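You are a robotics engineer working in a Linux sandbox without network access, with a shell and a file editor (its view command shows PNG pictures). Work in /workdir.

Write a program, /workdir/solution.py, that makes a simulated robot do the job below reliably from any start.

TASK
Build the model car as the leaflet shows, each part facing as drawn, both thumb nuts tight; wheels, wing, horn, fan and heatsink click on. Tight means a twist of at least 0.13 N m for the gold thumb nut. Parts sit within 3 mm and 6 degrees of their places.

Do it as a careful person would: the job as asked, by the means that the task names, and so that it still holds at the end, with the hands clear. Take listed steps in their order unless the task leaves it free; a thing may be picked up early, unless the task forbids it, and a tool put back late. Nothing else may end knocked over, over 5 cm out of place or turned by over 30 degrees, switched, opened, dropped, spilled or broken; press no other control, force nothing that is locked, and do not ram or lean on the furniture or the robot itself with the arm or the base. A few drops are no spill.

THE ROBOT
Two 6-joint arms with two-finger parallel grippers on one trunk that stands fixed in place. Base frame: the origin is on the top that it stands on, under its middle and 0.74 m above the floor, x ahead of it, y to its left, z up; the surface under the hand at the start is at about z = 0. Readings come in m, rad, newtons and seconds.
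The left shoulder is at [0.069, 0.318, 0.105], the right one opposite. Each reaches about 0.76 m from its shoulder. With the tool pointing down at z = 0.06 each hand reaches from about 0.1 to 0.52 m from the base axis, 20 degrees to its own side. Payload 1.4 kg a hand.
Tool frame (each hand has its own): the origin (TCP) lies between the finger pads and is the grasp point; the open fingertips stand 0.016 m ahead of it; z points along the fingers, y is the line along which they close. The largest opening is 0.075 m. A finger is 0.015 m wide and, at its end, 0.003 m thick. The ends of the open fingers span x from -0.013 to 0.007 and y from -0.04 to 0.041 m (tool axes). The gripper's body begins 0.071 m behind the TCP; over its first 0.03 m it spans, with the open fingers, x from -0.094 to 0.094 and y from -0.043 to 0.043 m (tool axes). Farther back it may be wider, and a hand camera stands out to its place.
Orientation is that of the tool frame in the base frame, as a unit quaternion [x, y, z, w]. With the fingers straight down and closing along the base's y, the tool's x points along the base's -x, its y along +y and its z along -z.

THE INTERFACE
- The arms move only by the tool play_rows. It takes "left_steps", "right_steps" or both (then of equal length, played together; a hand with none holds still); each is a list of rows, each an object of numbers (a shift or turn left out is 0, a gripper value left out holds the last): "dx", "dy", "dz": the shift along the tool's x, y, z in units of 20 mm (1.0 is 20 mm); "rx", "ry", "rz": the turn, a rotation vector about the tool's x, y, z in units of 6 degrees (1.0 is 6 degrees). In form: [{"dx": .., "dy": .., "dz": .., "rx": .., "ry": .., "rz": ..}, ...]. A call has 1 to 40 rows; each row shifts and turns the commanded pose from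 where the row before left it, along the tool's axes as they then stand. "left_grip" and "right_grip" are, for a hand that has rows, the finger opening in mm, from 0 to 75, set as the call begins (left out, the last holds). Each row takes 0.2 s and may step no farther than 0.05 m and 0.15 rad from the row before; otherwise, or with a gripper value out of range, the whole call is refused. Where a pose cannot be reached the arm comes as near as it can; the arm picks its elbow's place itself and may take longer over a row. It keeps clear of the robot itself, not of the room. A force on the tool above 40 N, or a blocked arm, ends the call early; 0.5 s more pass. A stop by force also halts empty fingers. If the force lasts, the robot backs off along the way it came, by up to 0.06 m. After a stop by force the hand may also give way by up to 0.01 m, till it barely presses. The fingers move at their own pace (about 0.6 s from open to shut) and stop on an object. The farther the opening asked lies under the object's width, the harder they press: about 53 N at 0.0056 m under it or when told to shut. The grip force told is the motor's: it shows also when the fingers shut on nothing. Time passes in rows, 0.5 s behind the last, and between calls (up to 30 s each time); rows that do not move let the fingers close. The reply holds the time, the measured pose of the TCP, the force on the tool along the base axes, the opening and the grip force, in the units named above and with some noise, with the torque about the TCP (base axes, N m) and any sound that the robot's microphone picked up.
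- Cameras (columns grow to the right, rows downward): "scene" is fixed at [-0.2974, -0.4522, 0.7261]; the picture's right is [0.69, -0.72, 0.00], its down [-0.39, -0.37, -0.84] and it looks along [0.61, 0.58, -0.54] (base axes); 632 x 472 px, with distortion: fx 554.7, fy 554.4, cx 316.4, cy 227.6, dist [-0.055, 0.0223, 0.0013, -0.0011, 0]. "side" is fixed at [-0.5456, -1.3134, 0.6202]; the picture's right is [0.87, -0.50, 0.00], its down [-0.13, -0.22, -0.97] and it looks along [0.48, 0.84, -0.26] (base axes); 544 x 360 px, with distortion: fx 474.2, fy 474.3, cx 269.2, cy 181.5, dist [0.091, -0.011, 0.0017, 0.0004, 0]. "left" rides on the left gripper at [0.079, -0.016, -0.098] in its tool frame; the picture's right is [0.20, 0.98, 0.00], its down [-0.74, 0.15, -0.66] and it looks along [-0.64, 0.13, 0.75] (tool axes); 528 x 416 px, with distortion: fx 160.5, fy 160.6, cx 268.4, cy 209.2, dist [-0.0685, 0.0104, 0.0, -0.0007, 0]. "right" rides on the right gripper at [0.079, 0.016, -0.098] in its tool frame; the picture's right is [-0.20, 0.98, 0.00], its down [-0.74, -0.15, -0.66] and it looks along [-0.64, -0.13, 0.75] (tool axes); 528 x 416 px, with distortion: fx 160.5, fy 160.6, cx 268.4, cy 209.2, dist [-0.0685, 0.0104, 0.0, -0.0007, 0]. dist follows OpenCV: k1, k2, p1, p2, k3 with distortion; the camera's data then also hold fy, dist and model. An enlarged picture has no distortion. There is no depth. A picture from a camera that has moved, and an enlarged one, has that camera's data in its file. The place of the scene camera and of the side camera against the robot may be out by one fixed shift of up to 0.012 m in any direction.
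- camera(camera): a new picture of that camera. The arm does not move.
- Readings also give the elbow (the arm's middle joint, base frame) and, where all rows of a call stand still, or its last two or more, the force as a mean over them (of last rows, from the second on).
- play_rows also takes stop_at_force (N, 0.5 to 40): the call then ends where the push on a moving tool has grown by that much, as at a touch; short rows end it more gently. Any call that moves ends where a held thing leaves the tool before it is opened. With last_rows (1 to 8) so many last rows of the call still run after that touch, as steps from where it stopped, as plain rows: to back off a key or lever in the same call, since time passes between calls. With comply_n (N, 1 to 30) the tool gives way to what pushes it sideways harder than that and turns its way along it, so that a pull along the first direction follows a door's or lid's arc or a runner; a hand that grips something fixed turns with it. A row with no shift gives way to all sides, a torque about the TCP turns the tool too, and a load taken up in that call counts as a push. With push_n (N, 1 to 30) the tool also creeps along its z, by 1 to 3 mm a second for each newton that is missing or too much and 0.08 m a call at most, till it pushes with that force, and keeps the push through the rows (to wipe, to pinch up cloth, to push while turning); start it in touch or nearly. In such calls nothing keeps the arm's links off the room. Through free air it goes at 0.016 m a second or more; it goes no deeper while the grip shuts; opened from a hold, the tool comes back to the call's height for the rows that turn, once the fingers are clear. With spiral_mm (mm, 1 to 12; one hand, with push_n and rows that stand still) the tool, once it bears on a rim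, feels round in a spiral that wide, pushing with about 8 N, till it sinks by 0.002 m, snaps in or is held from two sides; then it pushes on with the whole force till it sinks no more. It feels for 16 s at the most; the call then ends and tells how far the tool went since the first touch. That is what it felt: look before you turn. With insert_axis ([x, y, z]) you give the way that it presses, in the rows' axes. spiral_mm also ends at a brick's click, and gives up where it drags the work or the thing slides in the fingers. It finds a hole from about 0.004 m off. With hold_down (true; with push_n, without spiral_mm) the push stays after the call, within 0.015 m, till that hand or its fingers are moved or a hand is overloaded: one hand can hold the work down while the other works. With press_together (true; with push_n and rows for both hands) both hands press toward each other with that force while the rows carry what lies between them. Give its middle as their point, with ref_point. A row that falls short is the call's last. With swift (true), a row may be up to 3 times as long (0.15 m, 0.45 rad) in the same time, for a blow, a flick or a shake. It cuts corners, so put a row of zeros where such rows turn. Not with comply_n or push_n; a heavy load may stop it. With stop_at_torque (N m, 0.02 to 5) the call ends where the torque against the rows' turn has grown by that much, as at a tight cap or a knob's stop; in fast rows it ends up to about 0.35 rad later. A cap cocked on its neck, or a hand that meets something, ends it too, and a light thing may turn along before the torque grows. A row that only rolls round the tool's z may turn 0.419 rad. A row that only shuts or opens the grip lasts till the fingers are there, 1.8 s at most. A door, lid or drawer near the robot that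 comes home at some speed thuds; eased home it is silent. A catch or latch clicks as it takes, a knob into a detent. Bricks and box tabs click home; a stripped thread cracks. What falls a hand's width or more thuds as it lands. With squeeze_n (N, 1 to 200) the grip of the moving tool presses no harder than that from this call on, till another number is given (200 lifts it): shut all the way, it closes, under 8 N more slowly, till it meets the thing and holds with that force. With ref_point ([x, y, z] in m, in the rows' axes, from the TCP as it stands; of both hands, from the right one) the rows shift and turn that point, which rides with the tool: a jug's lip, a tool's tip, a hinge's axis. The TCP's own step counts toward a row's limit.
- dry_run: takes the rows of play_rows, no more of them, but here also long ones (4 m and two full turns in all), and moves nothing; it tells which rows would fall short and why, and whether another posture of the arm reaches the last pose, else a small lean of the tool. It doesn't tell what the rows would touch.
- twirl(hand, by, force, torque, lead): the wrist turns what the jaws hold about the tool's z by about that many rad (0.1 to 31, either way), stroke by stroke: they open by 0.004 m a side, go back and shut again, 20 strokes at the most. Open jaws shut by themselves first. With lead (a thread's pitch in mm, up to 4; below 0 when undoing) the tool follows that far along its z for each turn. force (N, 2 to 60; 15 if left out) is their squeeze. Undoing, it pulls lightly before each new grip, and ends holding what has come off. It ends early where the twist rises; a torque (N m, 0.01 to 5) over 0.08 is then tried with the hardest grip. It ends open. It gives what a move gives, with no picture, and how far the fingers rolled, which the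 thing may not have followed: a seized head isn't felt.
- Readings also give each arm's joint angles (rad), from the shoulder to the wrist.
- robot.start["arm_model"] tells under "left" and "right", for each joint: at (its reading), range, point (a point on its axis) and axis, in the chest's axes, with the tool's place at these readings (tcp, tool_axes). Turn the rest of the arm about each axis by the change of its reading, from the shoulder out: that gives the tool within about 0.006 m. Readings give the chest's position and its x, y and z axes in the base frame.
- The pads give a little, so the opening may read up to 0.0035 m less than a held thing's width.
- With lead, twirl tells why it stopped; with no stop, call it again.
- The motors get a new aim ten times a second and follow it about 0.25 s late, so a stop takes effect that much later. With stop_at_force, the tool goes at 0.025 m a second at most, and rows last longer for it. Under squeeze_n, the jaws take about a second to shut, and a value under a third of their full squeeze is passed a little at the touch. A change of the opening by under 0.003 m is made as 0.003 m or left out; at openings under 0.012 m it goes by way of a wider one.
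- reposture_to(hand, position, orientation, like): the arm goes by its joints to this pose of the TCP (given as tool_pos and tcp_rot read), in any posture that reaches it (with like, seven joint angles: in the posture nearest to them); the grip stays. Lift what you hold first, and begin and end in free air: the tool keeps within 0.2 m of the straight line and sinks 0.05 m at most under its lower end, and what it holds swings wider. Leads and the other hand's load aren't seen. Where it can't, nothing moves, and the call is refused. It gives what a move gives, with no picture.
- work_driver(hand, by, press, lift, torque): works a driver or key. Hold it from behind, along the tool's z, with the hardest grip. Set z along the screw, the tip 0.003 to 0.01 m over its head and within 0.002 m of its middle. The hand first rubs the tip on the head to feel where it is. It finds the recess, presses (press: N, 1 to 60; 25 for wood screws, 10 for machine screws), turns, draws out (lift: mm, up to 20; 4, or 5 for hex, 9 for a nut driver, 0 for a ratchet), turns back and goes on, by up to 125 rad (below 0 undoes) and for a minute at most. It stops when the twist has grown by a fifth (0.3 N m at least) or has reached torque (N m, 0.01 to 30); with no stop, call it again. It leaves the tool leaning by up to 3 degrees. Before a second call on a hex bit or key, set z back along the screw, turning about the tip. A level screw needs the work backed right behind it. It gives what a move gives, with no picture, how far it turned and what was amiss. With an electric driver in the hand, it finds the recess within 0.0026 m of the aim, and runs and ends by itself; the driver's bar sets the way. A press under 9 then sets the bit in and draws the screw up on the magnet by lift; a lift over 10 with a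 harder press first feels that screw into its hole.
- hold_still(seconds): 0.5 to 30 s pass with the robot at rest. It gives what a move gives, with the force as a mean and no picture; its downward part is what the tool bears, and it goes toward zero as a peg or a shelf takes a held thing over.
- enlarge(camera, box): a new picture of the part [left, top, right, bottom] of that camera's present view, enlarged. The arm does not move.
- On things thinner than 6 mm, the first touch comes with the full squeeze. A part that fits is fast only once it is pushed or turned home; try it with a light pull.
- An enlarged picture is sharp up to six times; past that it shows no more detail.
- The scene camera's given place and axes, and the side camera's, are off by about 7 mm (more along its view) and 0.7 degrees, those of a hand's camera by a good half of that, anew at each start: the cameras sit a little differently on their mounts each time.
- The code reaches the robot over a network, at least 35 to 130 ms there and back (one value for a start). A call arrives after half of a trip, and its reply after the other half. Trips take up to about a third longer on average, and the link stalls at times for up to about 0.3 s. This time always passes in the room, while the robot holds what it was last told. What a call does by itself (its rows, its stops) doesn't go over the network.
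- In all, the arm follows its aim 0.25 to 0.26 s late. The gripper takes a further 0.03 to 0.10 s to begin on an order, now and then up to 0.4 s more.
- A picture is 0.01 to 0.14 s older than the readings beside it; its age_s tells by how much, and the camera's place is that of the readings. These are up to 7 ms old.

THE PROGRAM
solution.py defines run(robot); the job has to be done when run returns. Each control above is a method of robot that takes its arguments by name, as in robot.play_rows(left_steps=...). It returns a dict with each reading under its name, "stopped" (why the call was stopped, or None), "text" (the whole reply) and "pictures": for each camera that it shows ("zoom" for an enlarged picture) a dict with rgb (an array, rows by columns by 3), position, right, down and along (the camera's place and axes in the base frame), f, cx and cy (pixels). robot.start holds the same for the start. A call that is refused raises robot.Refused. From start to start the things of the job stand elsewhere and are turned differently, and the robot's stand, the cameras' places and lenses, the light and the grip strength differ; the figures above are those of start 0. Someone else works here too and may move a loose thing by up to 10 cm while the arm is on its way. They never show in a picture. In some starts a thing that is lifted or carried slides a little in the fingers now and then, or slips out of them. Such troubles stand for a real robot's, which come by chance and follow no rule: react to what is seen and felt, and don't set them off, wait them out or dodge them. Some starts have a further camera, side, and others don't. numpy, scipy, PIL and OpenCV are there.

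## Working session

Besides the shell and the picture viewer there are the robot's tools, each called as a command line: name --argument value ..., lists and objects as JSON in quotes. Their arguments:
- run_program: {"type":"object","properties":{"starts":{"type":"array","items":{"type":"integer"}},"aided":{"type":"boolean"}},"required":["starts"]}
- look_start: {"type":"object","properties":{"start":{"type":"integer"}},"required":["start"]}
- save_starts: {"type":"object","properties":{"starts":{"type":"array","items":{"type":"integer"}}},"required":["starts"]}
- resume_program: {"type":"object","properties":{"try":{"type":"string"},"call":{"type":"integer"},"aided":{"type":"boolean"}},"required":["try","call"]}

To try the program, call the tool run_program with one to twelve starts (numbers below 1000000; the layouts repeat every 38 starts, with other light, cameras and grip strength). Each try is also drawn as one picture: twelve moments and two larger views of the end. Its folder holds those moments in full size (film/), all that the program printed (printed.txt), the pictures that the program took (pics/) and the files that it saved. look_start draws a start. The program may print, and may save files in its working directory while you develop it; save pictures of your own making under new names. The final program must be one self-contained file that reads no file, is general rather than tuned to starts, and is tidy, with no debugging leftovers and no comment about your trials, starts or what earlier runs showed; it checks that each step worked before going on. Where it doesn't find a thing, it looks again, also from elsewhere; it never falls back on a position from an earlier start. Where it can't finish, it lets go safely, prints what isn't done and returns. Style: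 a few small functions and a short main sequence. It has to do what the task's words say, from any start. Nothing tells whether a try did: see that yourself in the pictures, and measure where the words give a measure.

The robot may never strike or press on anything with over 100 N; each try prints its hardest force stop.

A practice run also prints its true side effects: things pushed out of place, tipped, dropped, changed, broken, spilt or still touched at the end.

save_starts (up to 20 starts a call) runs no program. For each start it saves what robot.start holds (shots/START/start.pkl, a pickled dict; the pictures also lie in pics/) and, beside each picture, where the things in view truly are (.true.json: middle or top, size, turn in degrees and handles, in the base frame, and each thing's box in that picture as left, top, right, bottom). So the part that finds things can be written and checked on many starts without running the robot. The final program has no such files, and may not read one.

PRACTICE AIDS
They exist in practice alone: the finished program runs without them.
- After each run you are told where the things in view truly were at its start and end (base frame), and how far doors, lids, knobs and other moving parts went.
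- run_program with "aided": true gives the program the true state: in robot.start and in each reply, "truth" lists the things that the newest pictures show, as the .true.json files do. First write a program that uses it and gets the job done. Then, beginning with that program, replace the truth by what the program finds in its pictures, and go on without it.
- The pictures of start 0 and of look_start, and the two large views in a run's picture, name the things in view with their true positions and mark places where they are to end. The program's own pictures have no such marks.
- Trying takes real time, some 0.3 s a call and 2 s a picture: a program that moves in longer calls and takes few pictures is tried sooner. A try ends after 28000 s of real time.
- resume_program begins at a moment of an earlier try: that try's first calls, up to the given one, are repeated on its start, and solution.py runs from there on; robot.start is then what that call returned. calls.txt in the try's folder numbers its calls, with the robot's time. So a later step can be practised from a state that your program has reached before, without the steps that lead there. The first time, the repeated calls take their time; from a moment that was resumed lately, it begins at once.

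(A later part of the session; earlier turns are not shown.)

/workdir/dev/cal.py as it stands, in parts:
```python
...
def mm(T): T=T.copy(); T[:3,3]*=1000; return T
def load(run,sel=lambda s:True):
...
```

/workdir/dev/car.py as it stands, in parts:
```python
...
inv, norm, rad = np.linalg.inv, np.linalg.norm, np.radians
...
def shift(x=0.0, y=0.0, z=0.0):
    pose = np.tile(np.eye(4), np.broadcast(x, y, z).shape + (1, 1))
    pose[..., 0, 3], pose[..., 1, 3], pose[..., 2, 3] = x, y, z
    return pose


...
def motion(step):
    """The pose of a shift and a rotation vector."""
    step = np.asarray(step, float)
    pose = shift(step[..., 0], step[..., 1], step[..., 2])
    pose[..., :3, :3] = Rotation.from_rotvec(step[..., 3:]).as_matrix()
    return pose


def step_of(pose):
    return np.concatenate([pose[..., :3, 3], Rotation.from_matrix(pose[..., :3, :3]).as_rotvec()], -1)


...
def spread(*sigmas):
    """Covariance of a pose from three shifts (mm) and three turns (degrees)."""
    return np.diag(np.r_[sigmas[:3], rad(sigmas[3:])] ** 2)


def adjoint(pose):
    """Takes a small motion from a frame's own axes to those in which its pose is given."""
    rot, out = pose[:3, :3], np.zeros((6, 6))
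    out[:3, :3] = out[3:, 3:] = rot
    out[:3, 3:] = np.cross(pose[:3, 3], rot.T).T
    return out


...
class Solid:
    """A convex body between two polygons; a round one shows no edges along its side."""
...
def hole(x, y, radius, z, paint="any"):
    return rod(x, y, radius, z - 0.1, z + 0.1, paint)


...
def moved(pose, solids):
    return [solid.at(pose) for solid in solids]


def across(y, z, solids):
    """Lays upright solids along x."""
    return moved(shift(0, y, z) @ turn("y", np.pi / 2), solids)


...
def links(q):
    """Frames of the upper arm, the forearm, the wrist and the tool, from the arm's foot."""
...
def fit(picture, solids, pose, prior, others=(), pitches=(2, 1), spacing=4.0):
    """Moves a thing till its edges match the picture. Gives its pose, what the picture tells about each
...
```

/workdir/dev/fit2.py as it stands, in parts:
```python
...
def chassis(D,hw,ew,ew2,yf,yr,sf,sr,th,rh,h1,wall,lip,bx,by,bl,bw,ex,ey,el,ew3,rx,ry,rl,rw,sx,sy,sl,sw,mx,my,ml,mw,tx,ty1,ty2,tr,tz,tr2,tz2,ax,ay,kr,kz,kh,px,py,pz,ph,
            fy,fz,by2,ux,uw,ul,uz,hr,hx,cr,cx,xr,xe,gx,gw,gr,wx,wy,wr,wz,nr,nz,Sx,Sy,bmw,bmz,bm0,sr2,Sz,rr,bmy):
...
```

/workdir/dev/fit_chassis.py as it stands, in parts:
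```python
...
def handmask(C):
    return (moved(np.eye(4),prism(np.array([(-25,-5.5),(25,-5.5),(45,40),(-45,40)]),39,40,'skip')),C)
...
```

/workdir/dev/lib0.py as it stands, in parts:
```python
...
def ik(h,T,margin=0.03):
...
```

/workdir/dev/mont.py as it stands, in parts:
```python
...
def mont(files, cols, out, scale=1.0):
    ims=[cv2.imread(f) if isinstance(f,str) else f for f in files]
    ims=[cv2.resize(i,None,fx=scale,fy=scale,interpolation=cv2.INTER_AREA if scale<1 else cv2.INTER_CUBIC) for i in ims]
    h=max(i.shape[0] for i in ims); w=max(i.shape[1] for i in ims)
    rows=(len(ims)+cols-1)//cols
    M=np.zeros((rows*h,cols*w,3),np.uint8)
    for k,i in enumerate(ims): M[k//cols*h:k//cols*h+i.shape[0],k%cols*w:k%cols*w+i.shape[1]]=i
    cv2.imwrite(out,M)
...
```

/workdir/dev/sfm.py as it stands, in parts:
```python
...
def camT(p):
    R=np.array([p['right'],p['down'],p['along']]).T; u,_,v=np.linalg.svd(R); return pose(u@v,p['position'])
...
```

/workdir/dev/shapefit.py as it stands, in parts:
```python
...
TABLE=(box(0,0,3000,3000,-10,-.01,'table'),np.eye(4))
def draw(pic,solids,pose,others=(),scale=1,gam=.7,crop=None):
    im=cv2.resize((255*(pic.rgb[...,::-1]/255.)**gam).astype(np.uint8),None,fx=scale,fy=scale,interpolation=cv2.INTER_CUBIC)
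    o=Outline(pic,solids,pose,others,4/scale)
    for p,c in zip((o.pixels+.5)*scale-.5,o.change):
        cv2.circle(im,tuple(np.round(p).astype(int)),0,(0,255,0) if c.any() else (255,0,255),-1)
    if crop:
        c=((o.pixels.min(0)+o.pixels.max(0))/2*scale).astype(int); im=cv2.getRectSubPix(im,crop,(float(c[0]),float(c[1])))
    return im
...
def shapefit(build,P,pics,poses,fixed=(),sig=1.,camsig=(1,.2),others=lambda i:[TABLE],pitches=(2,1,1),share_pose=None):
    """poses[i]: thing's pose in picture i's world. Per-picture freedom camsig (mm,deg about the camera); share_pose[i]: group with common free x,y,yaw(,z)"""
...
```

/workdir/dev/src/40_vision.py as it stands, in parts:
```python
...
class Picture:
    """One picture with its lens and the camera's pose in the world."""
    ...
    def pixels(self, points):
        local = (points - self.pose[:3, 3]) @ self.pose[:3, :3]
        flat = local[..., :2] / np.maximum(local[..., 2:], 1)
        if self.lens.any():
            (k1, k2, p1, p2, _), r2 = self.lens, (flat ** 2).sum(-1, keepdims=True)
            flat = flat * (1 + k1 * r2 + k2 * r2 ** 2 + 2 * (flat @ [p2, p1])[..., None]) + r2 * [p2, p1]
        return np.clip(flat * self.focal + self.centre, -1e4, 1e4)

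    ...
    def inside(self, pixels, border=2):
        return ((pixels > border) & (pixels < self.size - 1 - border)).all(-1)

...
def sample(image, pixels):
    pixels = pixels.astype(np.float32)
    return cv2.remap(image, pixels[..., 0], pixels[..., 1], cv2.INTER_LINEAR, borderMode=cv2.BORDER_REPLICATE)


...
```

View /workdir/pics/m.png

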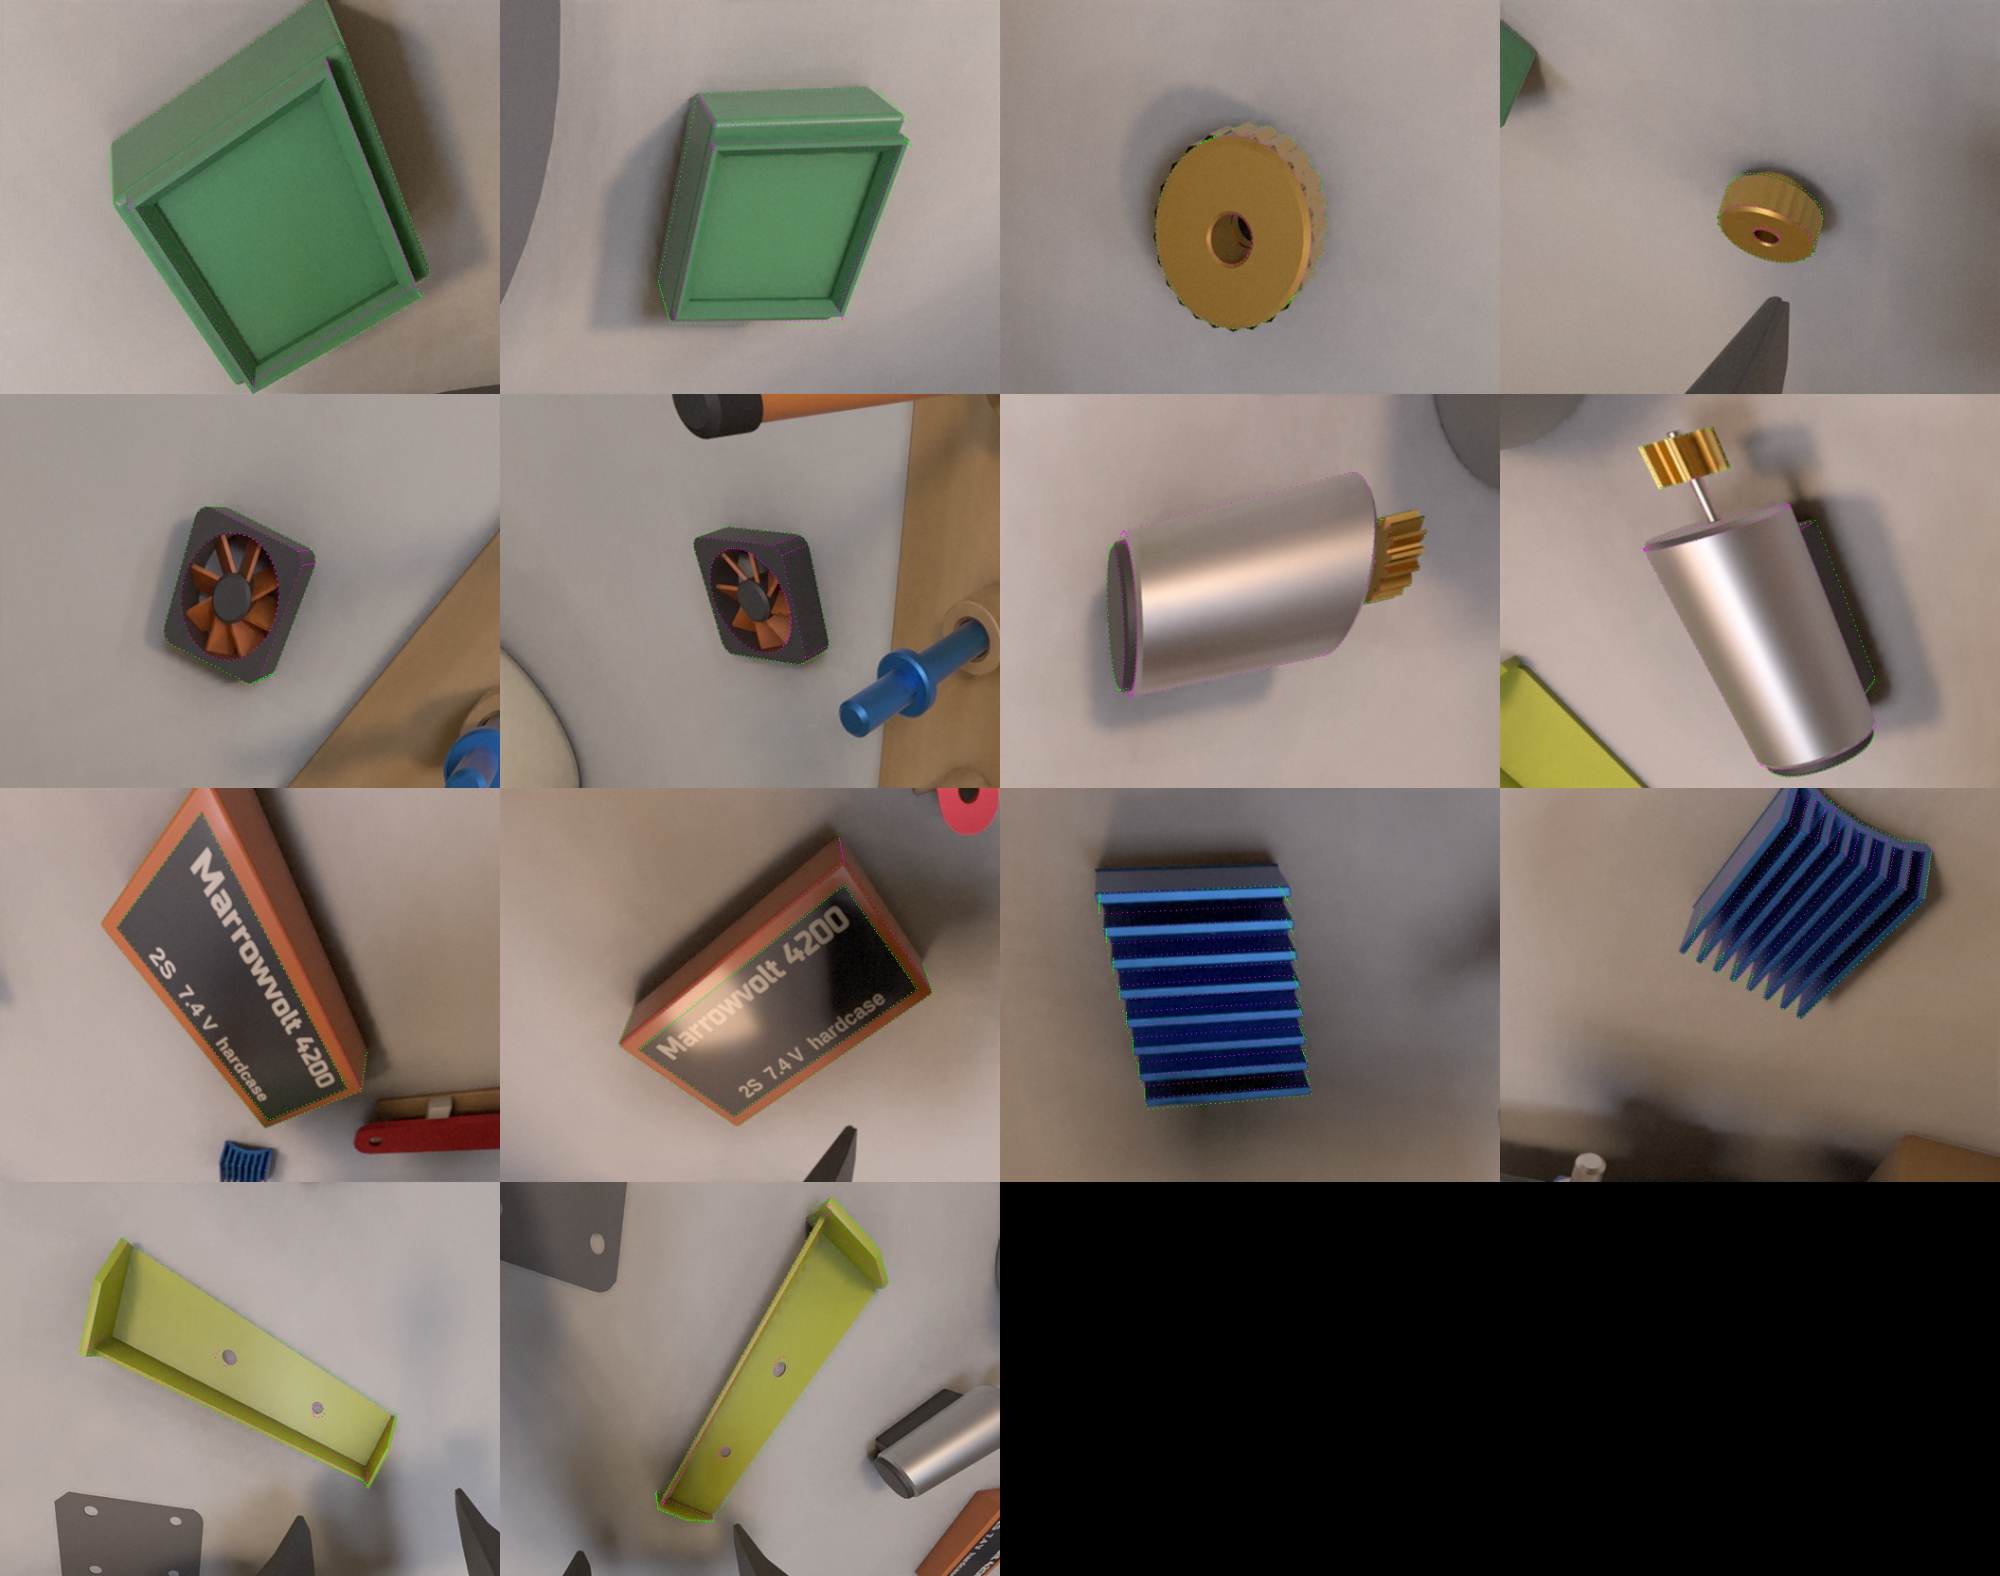

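```bash
cd /workdir; cat dev/calib_test.py; python3 - <<'E'
import pickle
s=pickle.load(open('/workdir/shots/0/start.pkl','rb'))
print([k for k in s]); print({k:v for k,v in s['pictures']['left'].items() if k!='rgb'}); print(s['arm_model']['left'])
E
```

```text
from shapefit import *
from scipy.optimize import least_squares
np.set_printoptions(precision=2,suppress=True,linewidth=170)
D=pickle.load(open('dev/calib.pkl','rb')); U=np.array([1,1,1,57.3,57.3,57.3])
for r,rows in D.items():
    Q=np.array([x['q'] for x in rows]); QC=np.array([x['qc'] for x in rows]); C=np.array([x['cam'] for x in rows]); F=shift(60,300,104.9)
    M=motion(step_of(inv(F@links(Q)[3])@np.array([x['given'] for x in rows])).mean(0))
    dr=np.sign(np.diff(QC,axis=0,prepend=QC[:1]))
    W=np.array([np.linalg.cholesky(inv(inv(x['H']+1e-6*np.eye(6))+adjoint(x['cam'])@spread(.2,.2,.2,.05,.05,.05)@adjoint(x['cam']).T)).T for x in rows])
    for mode in (0,1):
        def model(x):
            u,f,w,t=links(Q); d=np.tile(np.r_[0,x[6:10],0],(len(Q),1))
            if mode:
                rr=lambda T:np.hypot(T[:,0,3],T[:,1,3]); com=t@shift(-44,0,-90); j4=w@shift(z=-74)
                d[:,1]+=x[16]*(rr(com)+rr(j4)*.8+rr(f)*.8)/1000; d[:,2]+=x[17]*(rr(com)+.8*rr(j4)-1.8*rr(f))/500; d[:,3]+=x[18]*(rr(com)-rr(j4))/150; d[:,4]+=x[19]*np.sin(Q[:,4]); d[:,0]+=x[20]*dr[:,0]
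            return shift(-330,70,104.9)@motion(x[:6])@links(Q+d)[3]@M@motion(x[10:16])
        sg=np.r_[30,30,30,rad([2,2,3]),rad([3,3,5,3]),5,5,5,rad([1,1,1]),rad([1]*5)]
        def res(x): return np.r_[np.einsum('nij,nj->ni',W,step_of(C@inv(model(x*sg)))).ravel(),x]
        o=least_squares(res,np.zeros(21),loss='soft_l1'); x=o.x*sg; sd=np.sqrt(np.diag(inv(o.jac.T@o.jac)))*sg
        tcp=step_of(inv(model(x)@inv(M))@C@inv(M))*U
        print(r,'chi',o.fun.std().round(2),'tcp mad',1.5*np.median(np.abs(tcp),0),'\n  base',x[:6]*U,'off',np.degrees(x[6:10]),'cam',x[10:16]*U,'flex',np.degrees(x[16:]))
print('sd',sd[:6]*U,np.degrees(sd[6:10]),sd[10:16]*U,np.degrees(sd[16:]))
['stopped', 'text', 'time_s', 'left_tool_pos', 'left_tcp_rot', 'left_contact_force', 'left_ft_torque', 'left_width', 'left_grasp_force', 'left_joint angles', 'left_elbow', 'right_tool_pos', 'right_tcp_rot', 'right_contact_force', 'right_ft_torque', 'right_width', 'right_grasp_force', 'right_joint angles', 'right_elbow', 'chest position', 'chest axes', 'pictures', 'arm_model']
{'position': array([0.1088, 0.6117, 0.1946]), 'right': array([-0.2028,  0.979 ,  0.0166]), 'down': array([0.7436, 0.143 , 0.653 ]), 'along': array([ 0.637 ,  0.1448, -0.7571]), 'f': 160.5, 'cx': 268.4, 'cy': 209.2, 'fy': 160.6, 'dist': array([-0.0685,  0.0104,  0.    , -0.0007,  0.    ]), 'model': 'radial', 'age_s': 0.128}
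{'at': [-1.08525, 0.37385, 0.0, 1.49697, 1.25995, 1.58511, -1.08437], 'range': [[-2.58309, 3.01942], [-1.53589, 2.05949], [0.0, 0.0], [0.03491, 3.05433], [-1.53589, 1.53589], [0.03491, 3.10669], [-2.05949, 2.05949]], 'point': [[0.06, 0.3, -0.0409], [0.0694, 0.3177, 0.0], [0.0694, 0.3177, 0.0], [0.1143, 0.403, 0.2458], [0.2318, 0.6257, 0.2307], [0.2506, 0.6613, 0.1571], [0.2319, 0.627, 0.1214]], 'axis': [[0.0, 0.0, -1.0], [-0.8845, 0.4666, 0.0], [0.0, 0.0, 0.0], [-0.8845, 0.4666, 0.0], [-0.8845, 0.4666, 0.0], [0.4666, 0.8844, 0.0109], [0.0076, -0.0163, 0.9998]], 'slides': [False, False, False, False, False, False, False], 'tcp': [0.1869, 0.629, -0.0092], 'tool_axes': [[-1.0, -0.0011, 0.0075], [-0.001, 0.9999, 0.0163], [-0.0076, 0.0163, -0.9998]]}
```

```bash
cd /workdir; export OMP_NUM_THREADS=1 OPENBLAS_NUM_THREADS=1; cat > dev/starts.py <<'E'
from cal import *
import json
L=json.load(open('/workdir/dev/layouts.json'))
def chassis_at(k):
    c=[t for t in L[str(k%38)] if 'aerial' in t['name']][0]['centre']; return np.round((np.array(c[:2])*1000-[84,257])/10)*10
def startpic(k,cam):
    s=pickle.load(open(f'/workdir/shots/{k}/start.pkl','rb'))['pictures'].get(cam)
    if s is None: return None
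    T=np.eye(4); T[:3]=np.c_[s['right'],s['down'],s['along'],np.array(s['position'])*1000]
    return Picture(s,shift(*-chassis_at(k),0)@T)
E
python3 - <<'E'
import sys; sys.path.insert(0,'dev')
from starts import *
ims=[]
for k in (0,10,19,12,33,24):
    p=startpic(k,'scene'); a,b=np.meshgrid(np.arange(700,-900,-2.5),np.arange(550,-600,-2.5)); P=np.stack([b,a,0*a],-1)
    uv=p.pixels(P); im=sample(p.rgb,uv)[...,::-1].copy(); im[~p.inside(uv)]=0; im=(255*(im/255.)**.75).astype(np.uint8)
    for x in range(-500,600,100): im[int((550-x)/2.5),::3]=(0,255,255) if x else (0,0,255)
    for y in range(-800,700,100): im[::3,int((700-y)/2.5)]=(0,255,255) if y else (0,0,255)
    cv2.putText(im,f'{k} {chassis_at(k)}',(3,14),0,.5,(0,255,0),1); ims.append(im)
mont(ims,3,'pics/m.png')
E
```

```text
(no output)
```

View /workdir/pics/m.png

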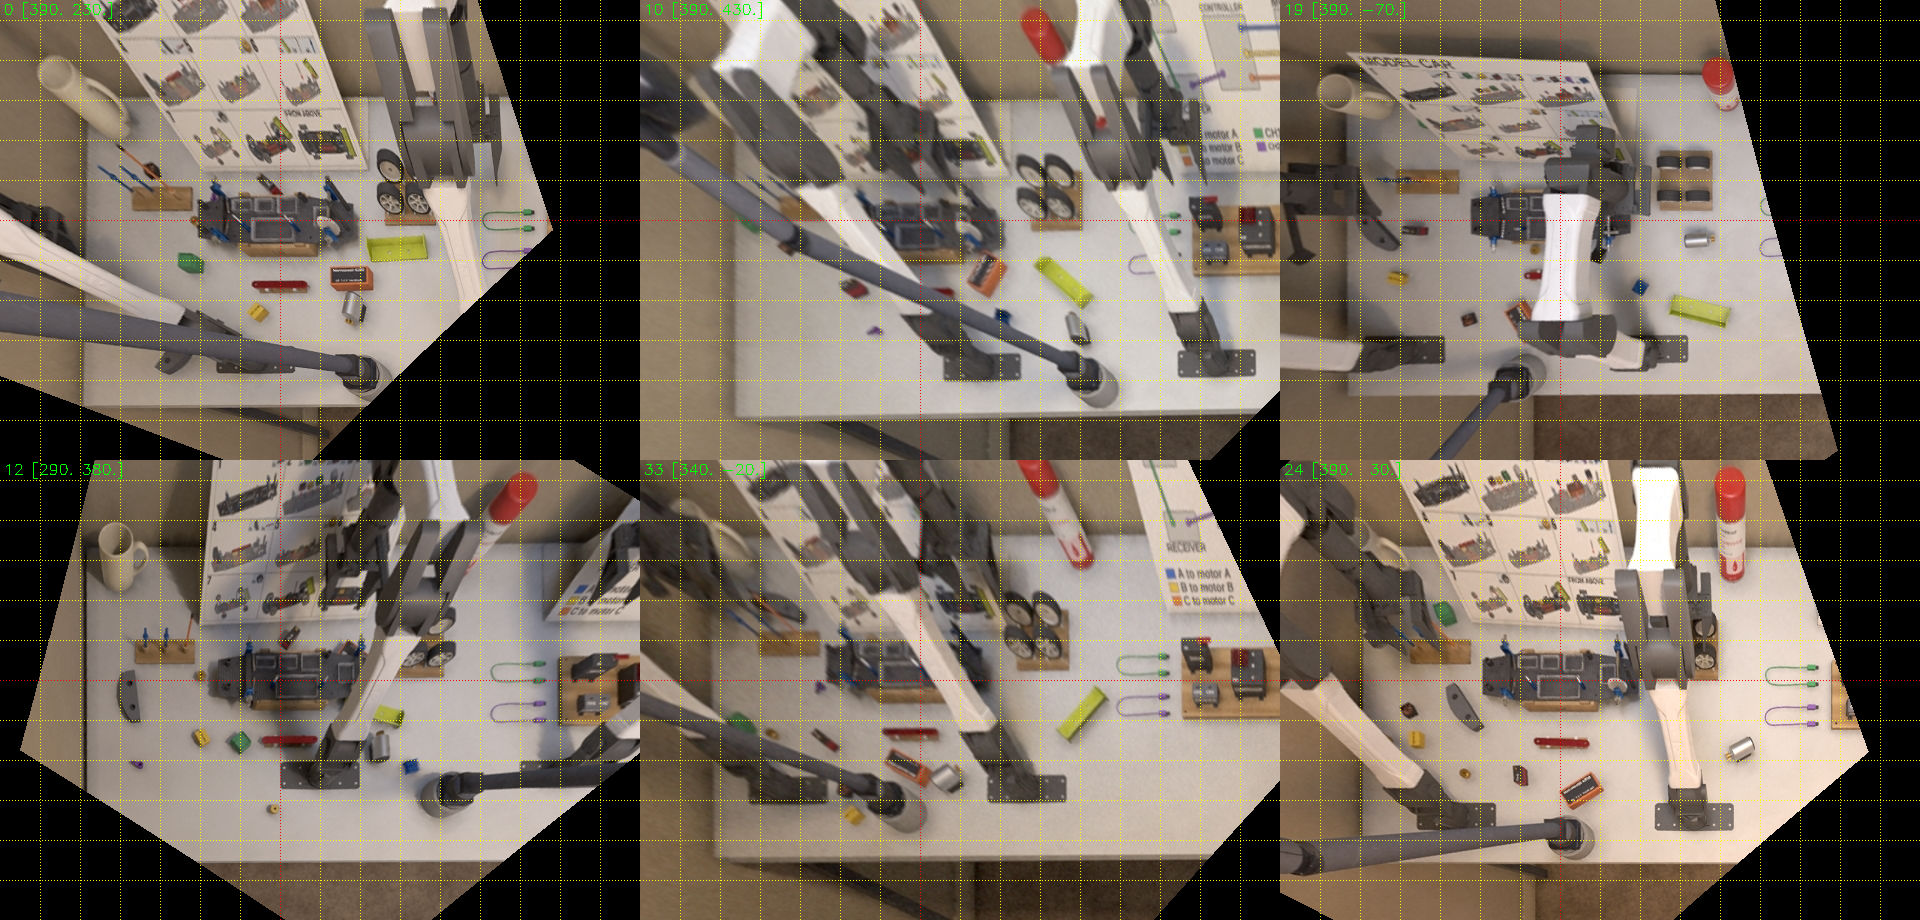

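```bash
cd /workdir; export OMP_NUM_THREADS=1 OPENBLAS_NUM_THREADS=1; cat > dev/fit_bench.py <<'E'
from starts import *
from fit_chassis import handmask
from fit2 import chassis
car.PAINTS.update(wall=(140,120,95),paper=(np.nan,)*3)
def wheel(r,w,rr,d): return across(0,0,rod(0,0,r,-w/2,w/2,'black')+hole(0,0,rr,-w/2,'white')+hole(0,0,rr,w/2,'white'))
def bench(lx=146,lw=210,tx=250,tz=270,ly=0,px=85,py=310,pl=150,pw=60,pz=5,wx=90,wy=-325,wl=140,ww=140,wz=5,w1=50,w2=130,y1=-291,y2=-359,r=29,w=25,rr=22,zc=34,mx=255,my=410,mr=42,mh=95,X=345,Y=505,cx=300,cy=-420,cr=33,ch=200):
    s=[Solid(*[np.array([(lx,y,0),(lx+3,y,0),(tx+3,y,tz),(tx,y,tz)]) for y in (ly-lw,ly+lw)],'paper')]
    s+=box(px,py,pw,pl,0,pz,'wood')+box(wx,wy,wl,ww,0,wz,'wood')+rod(mx,my,mr,0,mh,'paper')+rod(cx,cy,cr,0,ch,'paper')
    for x in (w1,w2):
        for y in (y1,y2): s+=moved(shift(x,y,zc),wheel(r,w,rr,0))
    s+=box(X+10,0,20,1400,0,600,'wall')+box(0,Y+10,1000,20,0,600,'wall')
    return s
if __name__=='__main__':
    import inspect,os
    P={k:v.default for k,v in inspect.signature(bench).parameters.items()}
    if os.path.exists('dev/bench.pkl'): P.update(pickle.load(open('dev/bench.pkl','rb')))
    if len(sys.argv)>2: P.update(eval(sys.argv[2]))
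    pics=load('005_start0')[0::2]+[p for p in load('009_start11')[20:40]]+load('009_start0')[35:55]; CH=(chassis(**pickle.load(open('dev/chassis2.pkl','rb'))[0]),np.eye(4))
    poses=[np.eye(4)]*len(pics)
    if len(sys.argv)>1:
        P,poses=shapefit(bench,P,pics,poses,sig=4,camsig=(.3,.1),others=lambda i:[TABLE,CH,handmask(pics[i].pose)],pitches=eval(sys.argv[1])); pickle.dump(P,open('dev/bench.pkl','wb'))
    mont([draw(pics[i],bench(**P),poses[i],[TABLE],1.2) for i in (2,9,16,24,31,74)],3,'pics/m.png')
E
python3 dev/fit_bench.py "(3,2,2,1.5)"
```

```text
lx=158.79~0.2 lw=207.28~0.2 tx=290.88~1.0 tz=267.32~0.2 ly=-3.19 px=85.44 py=313.32 pl=152.01~0.2 pw=60.73 pz=3.41 wx=91.20~0.3 wy=-330.86~0.5 wl=153.42~0.4 ww=136.16~0.8 wz=0.00~0.2 w1=49.20~0.2 w2=130.20~0.3 y1=-294.18~0.3 y2=-363.64~0.4 r=28.14 w=24.72 rr=22.80 zc=32.69~0.3 mx=268.00~0.6 my=423.98~0.5 mr=39.00~0.2 mh=101.56~0.6 X=357.11~0.6 Y=515.45~0.5 cx=294.91~2.1 cy=-426.49~2.1 cr=31.49~1.0 ch=177.25~0.9 | share 0.59
```

View /workdir/pics/m.png

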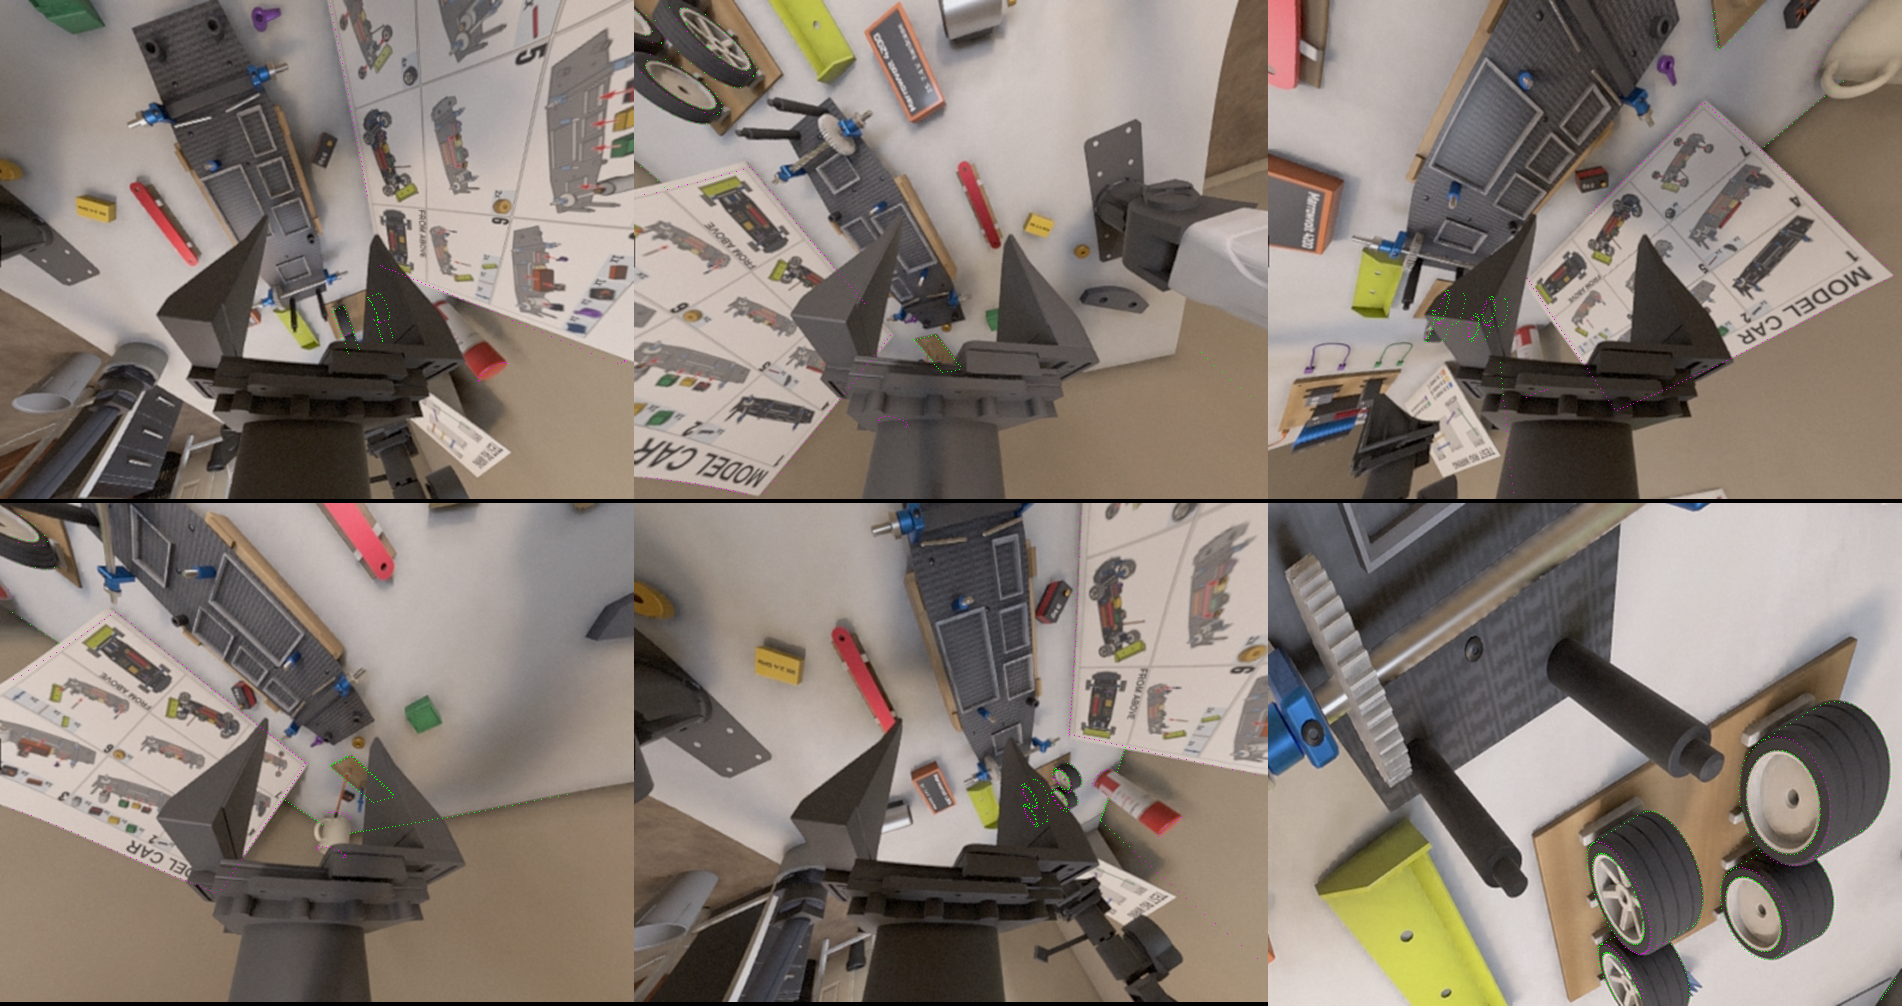

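```bash
cd /workdir; export OMP_NUM_THREADS=1 OPENBLAS_NUM_THREADS=1; cat > dev/t3.py <<'E'
from cal import *
from fit2 import chassis
from fit_chassis import handmask
from sfm import camT
P=pickle.load(open('dev/chassis2.pkl','rb'))[0]; P.update(xr=3,bm0=43,bmw=12); S=chassis(**P); D={}
for run in sys.argv[1:]:
    pics=load(run); pics=pics[1::2] if run[:3]=='005' else pics[:55]; rows=[]
    for p in pics:
        T,H,sh=fit(p,S,np.eye(4),spread(2,2,2,.5,.5,.5),[TABLE,handmask(p.pose)],(2,1,1))
        if sh>.45: rows.append(dict(q=p.q,cam=inv(T)@p.pose,H=H,given=mm(camT(p.raw)),qc=lib0.ik('left',p.raw['cmd']['left'],-1),sh=sh))
    pickle.dump(rows,open(f'dev/cal_{run}.pkl','wb')); print(run,len(rows),np.mean([r['sh'] for r in rows]))
E
python3 dev/t3.py 005_start0 005_start4 009_start0 & python3 dev/t3.py 005_start11 005_start25; wait
cat > dev/t4.py <<'E'
from shapefit import *
import glob
from scipy.optimize import least_squares
np.set_printoptions(precision=2,suppress=True,linewidth=190); U=np.array([1,1,1,57.3,57.3,57.3])
for fn in sorted(glob.glob('dev/cal_0*.pkl')):
    rows=pickle.load(open(fn,'rb'))
    Q=np.array([x['q'] for x in rows]); QC=np.array([x['qc'] for x in rows]); C=np.array([x['cam'] for x in rows]); F=shift(60,300,104.9)
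    M=motion(step_of(inv(F@links(Q)[3])@np.array([x['given'] for x in rows])).mean(0)); dr=np.sign(np.diff(QC,axis=0,prepend=QC[:1]))
    W=np.array([np.linalg.cholesky(inv(inv(x['H']+1e-6*np.eye(6))+adjoint(x['cam'])@spread(.2,.2,.2,.05,.05,.05)@adjoint(x['cam']).T)).T for x in rows])
    def model(x):
        u,f,w,t=links(Q); d=np.tile(np.r_[0,x[6:10],0],(len(Q),1))
        rr=lambda T:np.hypot(T[:,0,3],T[:,1,3]); com=t@shift(-44,0,-90); j4=w@shift(z=-74)
        d[:,1]+=x[16]*(rr(com)+rr(j4)*.8+rr(f)*.8)/1000; d[:,2]+=x[17]*(rr(com)+.8*rr(j4)-1.8*rr(f))/500; d[:,3]+=x[18]*(rr(com)-rr(j4))/150; d[:,4]+=x[19]*np.sin(Q[:,4]); d+=x[20:26]*dr
        d[:,0]+=x[27]*Q[:,0]; d[:,5]+=x[28]*Q[:,5]
        T=shift(-330,70,104.9)@motion(x[:6])@links(Q+d)[3]@M@motion(x[10:16]); T[:,:3,3]=(T[:,:3,3]-[0,0,33])*(1+x[26])+[0,0,33]; return T
    sg=np.r_[30,30,30,rad([2,2,3]),rad([3,3,5,3]),5,5,5,rad([1,1,1]),rad([1]*4),rad([.3]*6),.02,1e-5,.01]
    def res(x): return np.r_[np.einsum('nij,nj->ni',W,step_of(C@inv(model(x*sg)))).ravel(),x]
    o=least_squares(res,np.zeros(len(sg)),loss='soft_l1'); x=o.x*sg; sd=np.sqrt(np.diag(inv(o.jac.T@o.jac)))*sg
    tcp=step_of(inv(model(x)@inv(M))@C@inv(M))*U
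    print(fn,'chi',o.fun.std().round(2),'tcp mad',1.5*np.median(np.abs(tcp),0),'scale%',(x[26]*100).round(2),(sd[26]*100).round(2),(x[27:]*100),'\n  base',x[:6]*U,'off',np.degrees(x[6:10]),'cam',x[10:16]*U,'\n  flex',np.degrees(x[16:20]),'lash',np.degrees(x[20:26]))
print('sd',sd[:6]*U,np.degrees(sd[6:10]),sd[10:16]*U,np.degrees(sd[16:26])); print(M.round(4))
E
python3 dev/t4.py
```

```text
005_start11 36 0.6915186171535386
005_start25 36 0.6363867742781898
005_start0 36 0.6985160057776363
005_start4 36 0.7436354554245841
009_start0 55 0.6812518689417405
dev/cal_005_start0.pkl chi 0.78 tcp mad [0.51 0.35 0.41 0.16 0.11 0.08] scale% 0.99 0.22 [ 0.   -0.02] 
  base [21.49  1.78 -7.07  0.25 -0.93 -0.16] off [0.17 0.25 4.89 0.22] cam [-0.62  0.9   2.05  0.12  0.13  0.08] 
  flex [ 0.35  0.1   0.5  -0.42] lash [-0.13 -0.03  0.01 -0.01 -0.02 -0.  ]
dev/cal_005_start11.pkl chi 0.67 tcp mad [0.29 0.31 0.38 0.08 0.15 0.09] scale% 0.71 0.19 [ 0.   -0.03] 
  base [13.98 -1.39 -7.18 -0.27 -1.02  0.6 ] off [0.21 0.3  3.23 0.42] cam [-1.52  1.44  1.89 -0.2   0.12 -1.2 ] 
  flex [ 0.44 -0.03 -0.05 -0.07] lash [-0.11 -0.05 -0.    0.   -0.03  0.02]
dev/cal_005_start25.pkl chi 0.74 tcp mad [0.39 0.45 0.43 0.14 0.14 0.09] scale% 0.91 0.21 [0.   0.08] 
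  base [-9.51  3.14 -1.54  0.24  0.05  0.16] off [-0.88  0.29 -2.47  0.91] cam [-7.98  1.11  2.21  0.34  1.3  -0.74] 
  flex [ 0.64  0.01  0.04 -0.17] lash [-0.13 -0.01  0.01  0.01 -0.05 -0.01]
dev/cal_005_start4.pkl chi 0.74 tcp mad [0.29 0.38 0.3  0.15 0.13 0.08] scale% 1.07 0.2 [0.   0.02] 
  base [-15.01   2.34  -0.05   0.17  -0.72   0.18] off [-0.35  0.63 -4.17  0.54] cam [-5.75  0.67  6.22  0.08  1.07 -1.42] 
  flex [ 0.39  0.09  0.19 -0.48] lash [-0.11 -0.   -0.   -0.   -0.04  0.  ]
dev/cal_009_start0.pkl chi 1.38 tcp mad [0.55 0.45 0.46 0.15 0.14 0.09] scale% 0.82 0.1 [-0.   -0.12] 
  base [21.57  1.22 -4.06  0.18 -1.02 -0.06] off [-0.08  0.83  4.57  0.22] cam [-0.16 -1.19  2.42  0.03  0.08  0.14] 
  flex [ 0.48  0.03  0.43 -0.43] lash [-0.02  0.    0.01  0.01 -0.01 -0.02]
sd [0.34 0.14 1.   0.03 0.06 0.03] [0.16 0.14 0.15 0.03] [0.09 0.47 0.42 0.04 0.03 0.03] [0.13 0.05 0.12 0.15 0.01 0.01 0.01 0.01 0.02 0.02]
[[  0.2   -0.74  -0.64  78.52]
 [  0.98   0.15   0.13 -16.12]
 [  0.    -0.66   0.75 -98.74]
 [  0.     0.     0.     1.  ]]
```

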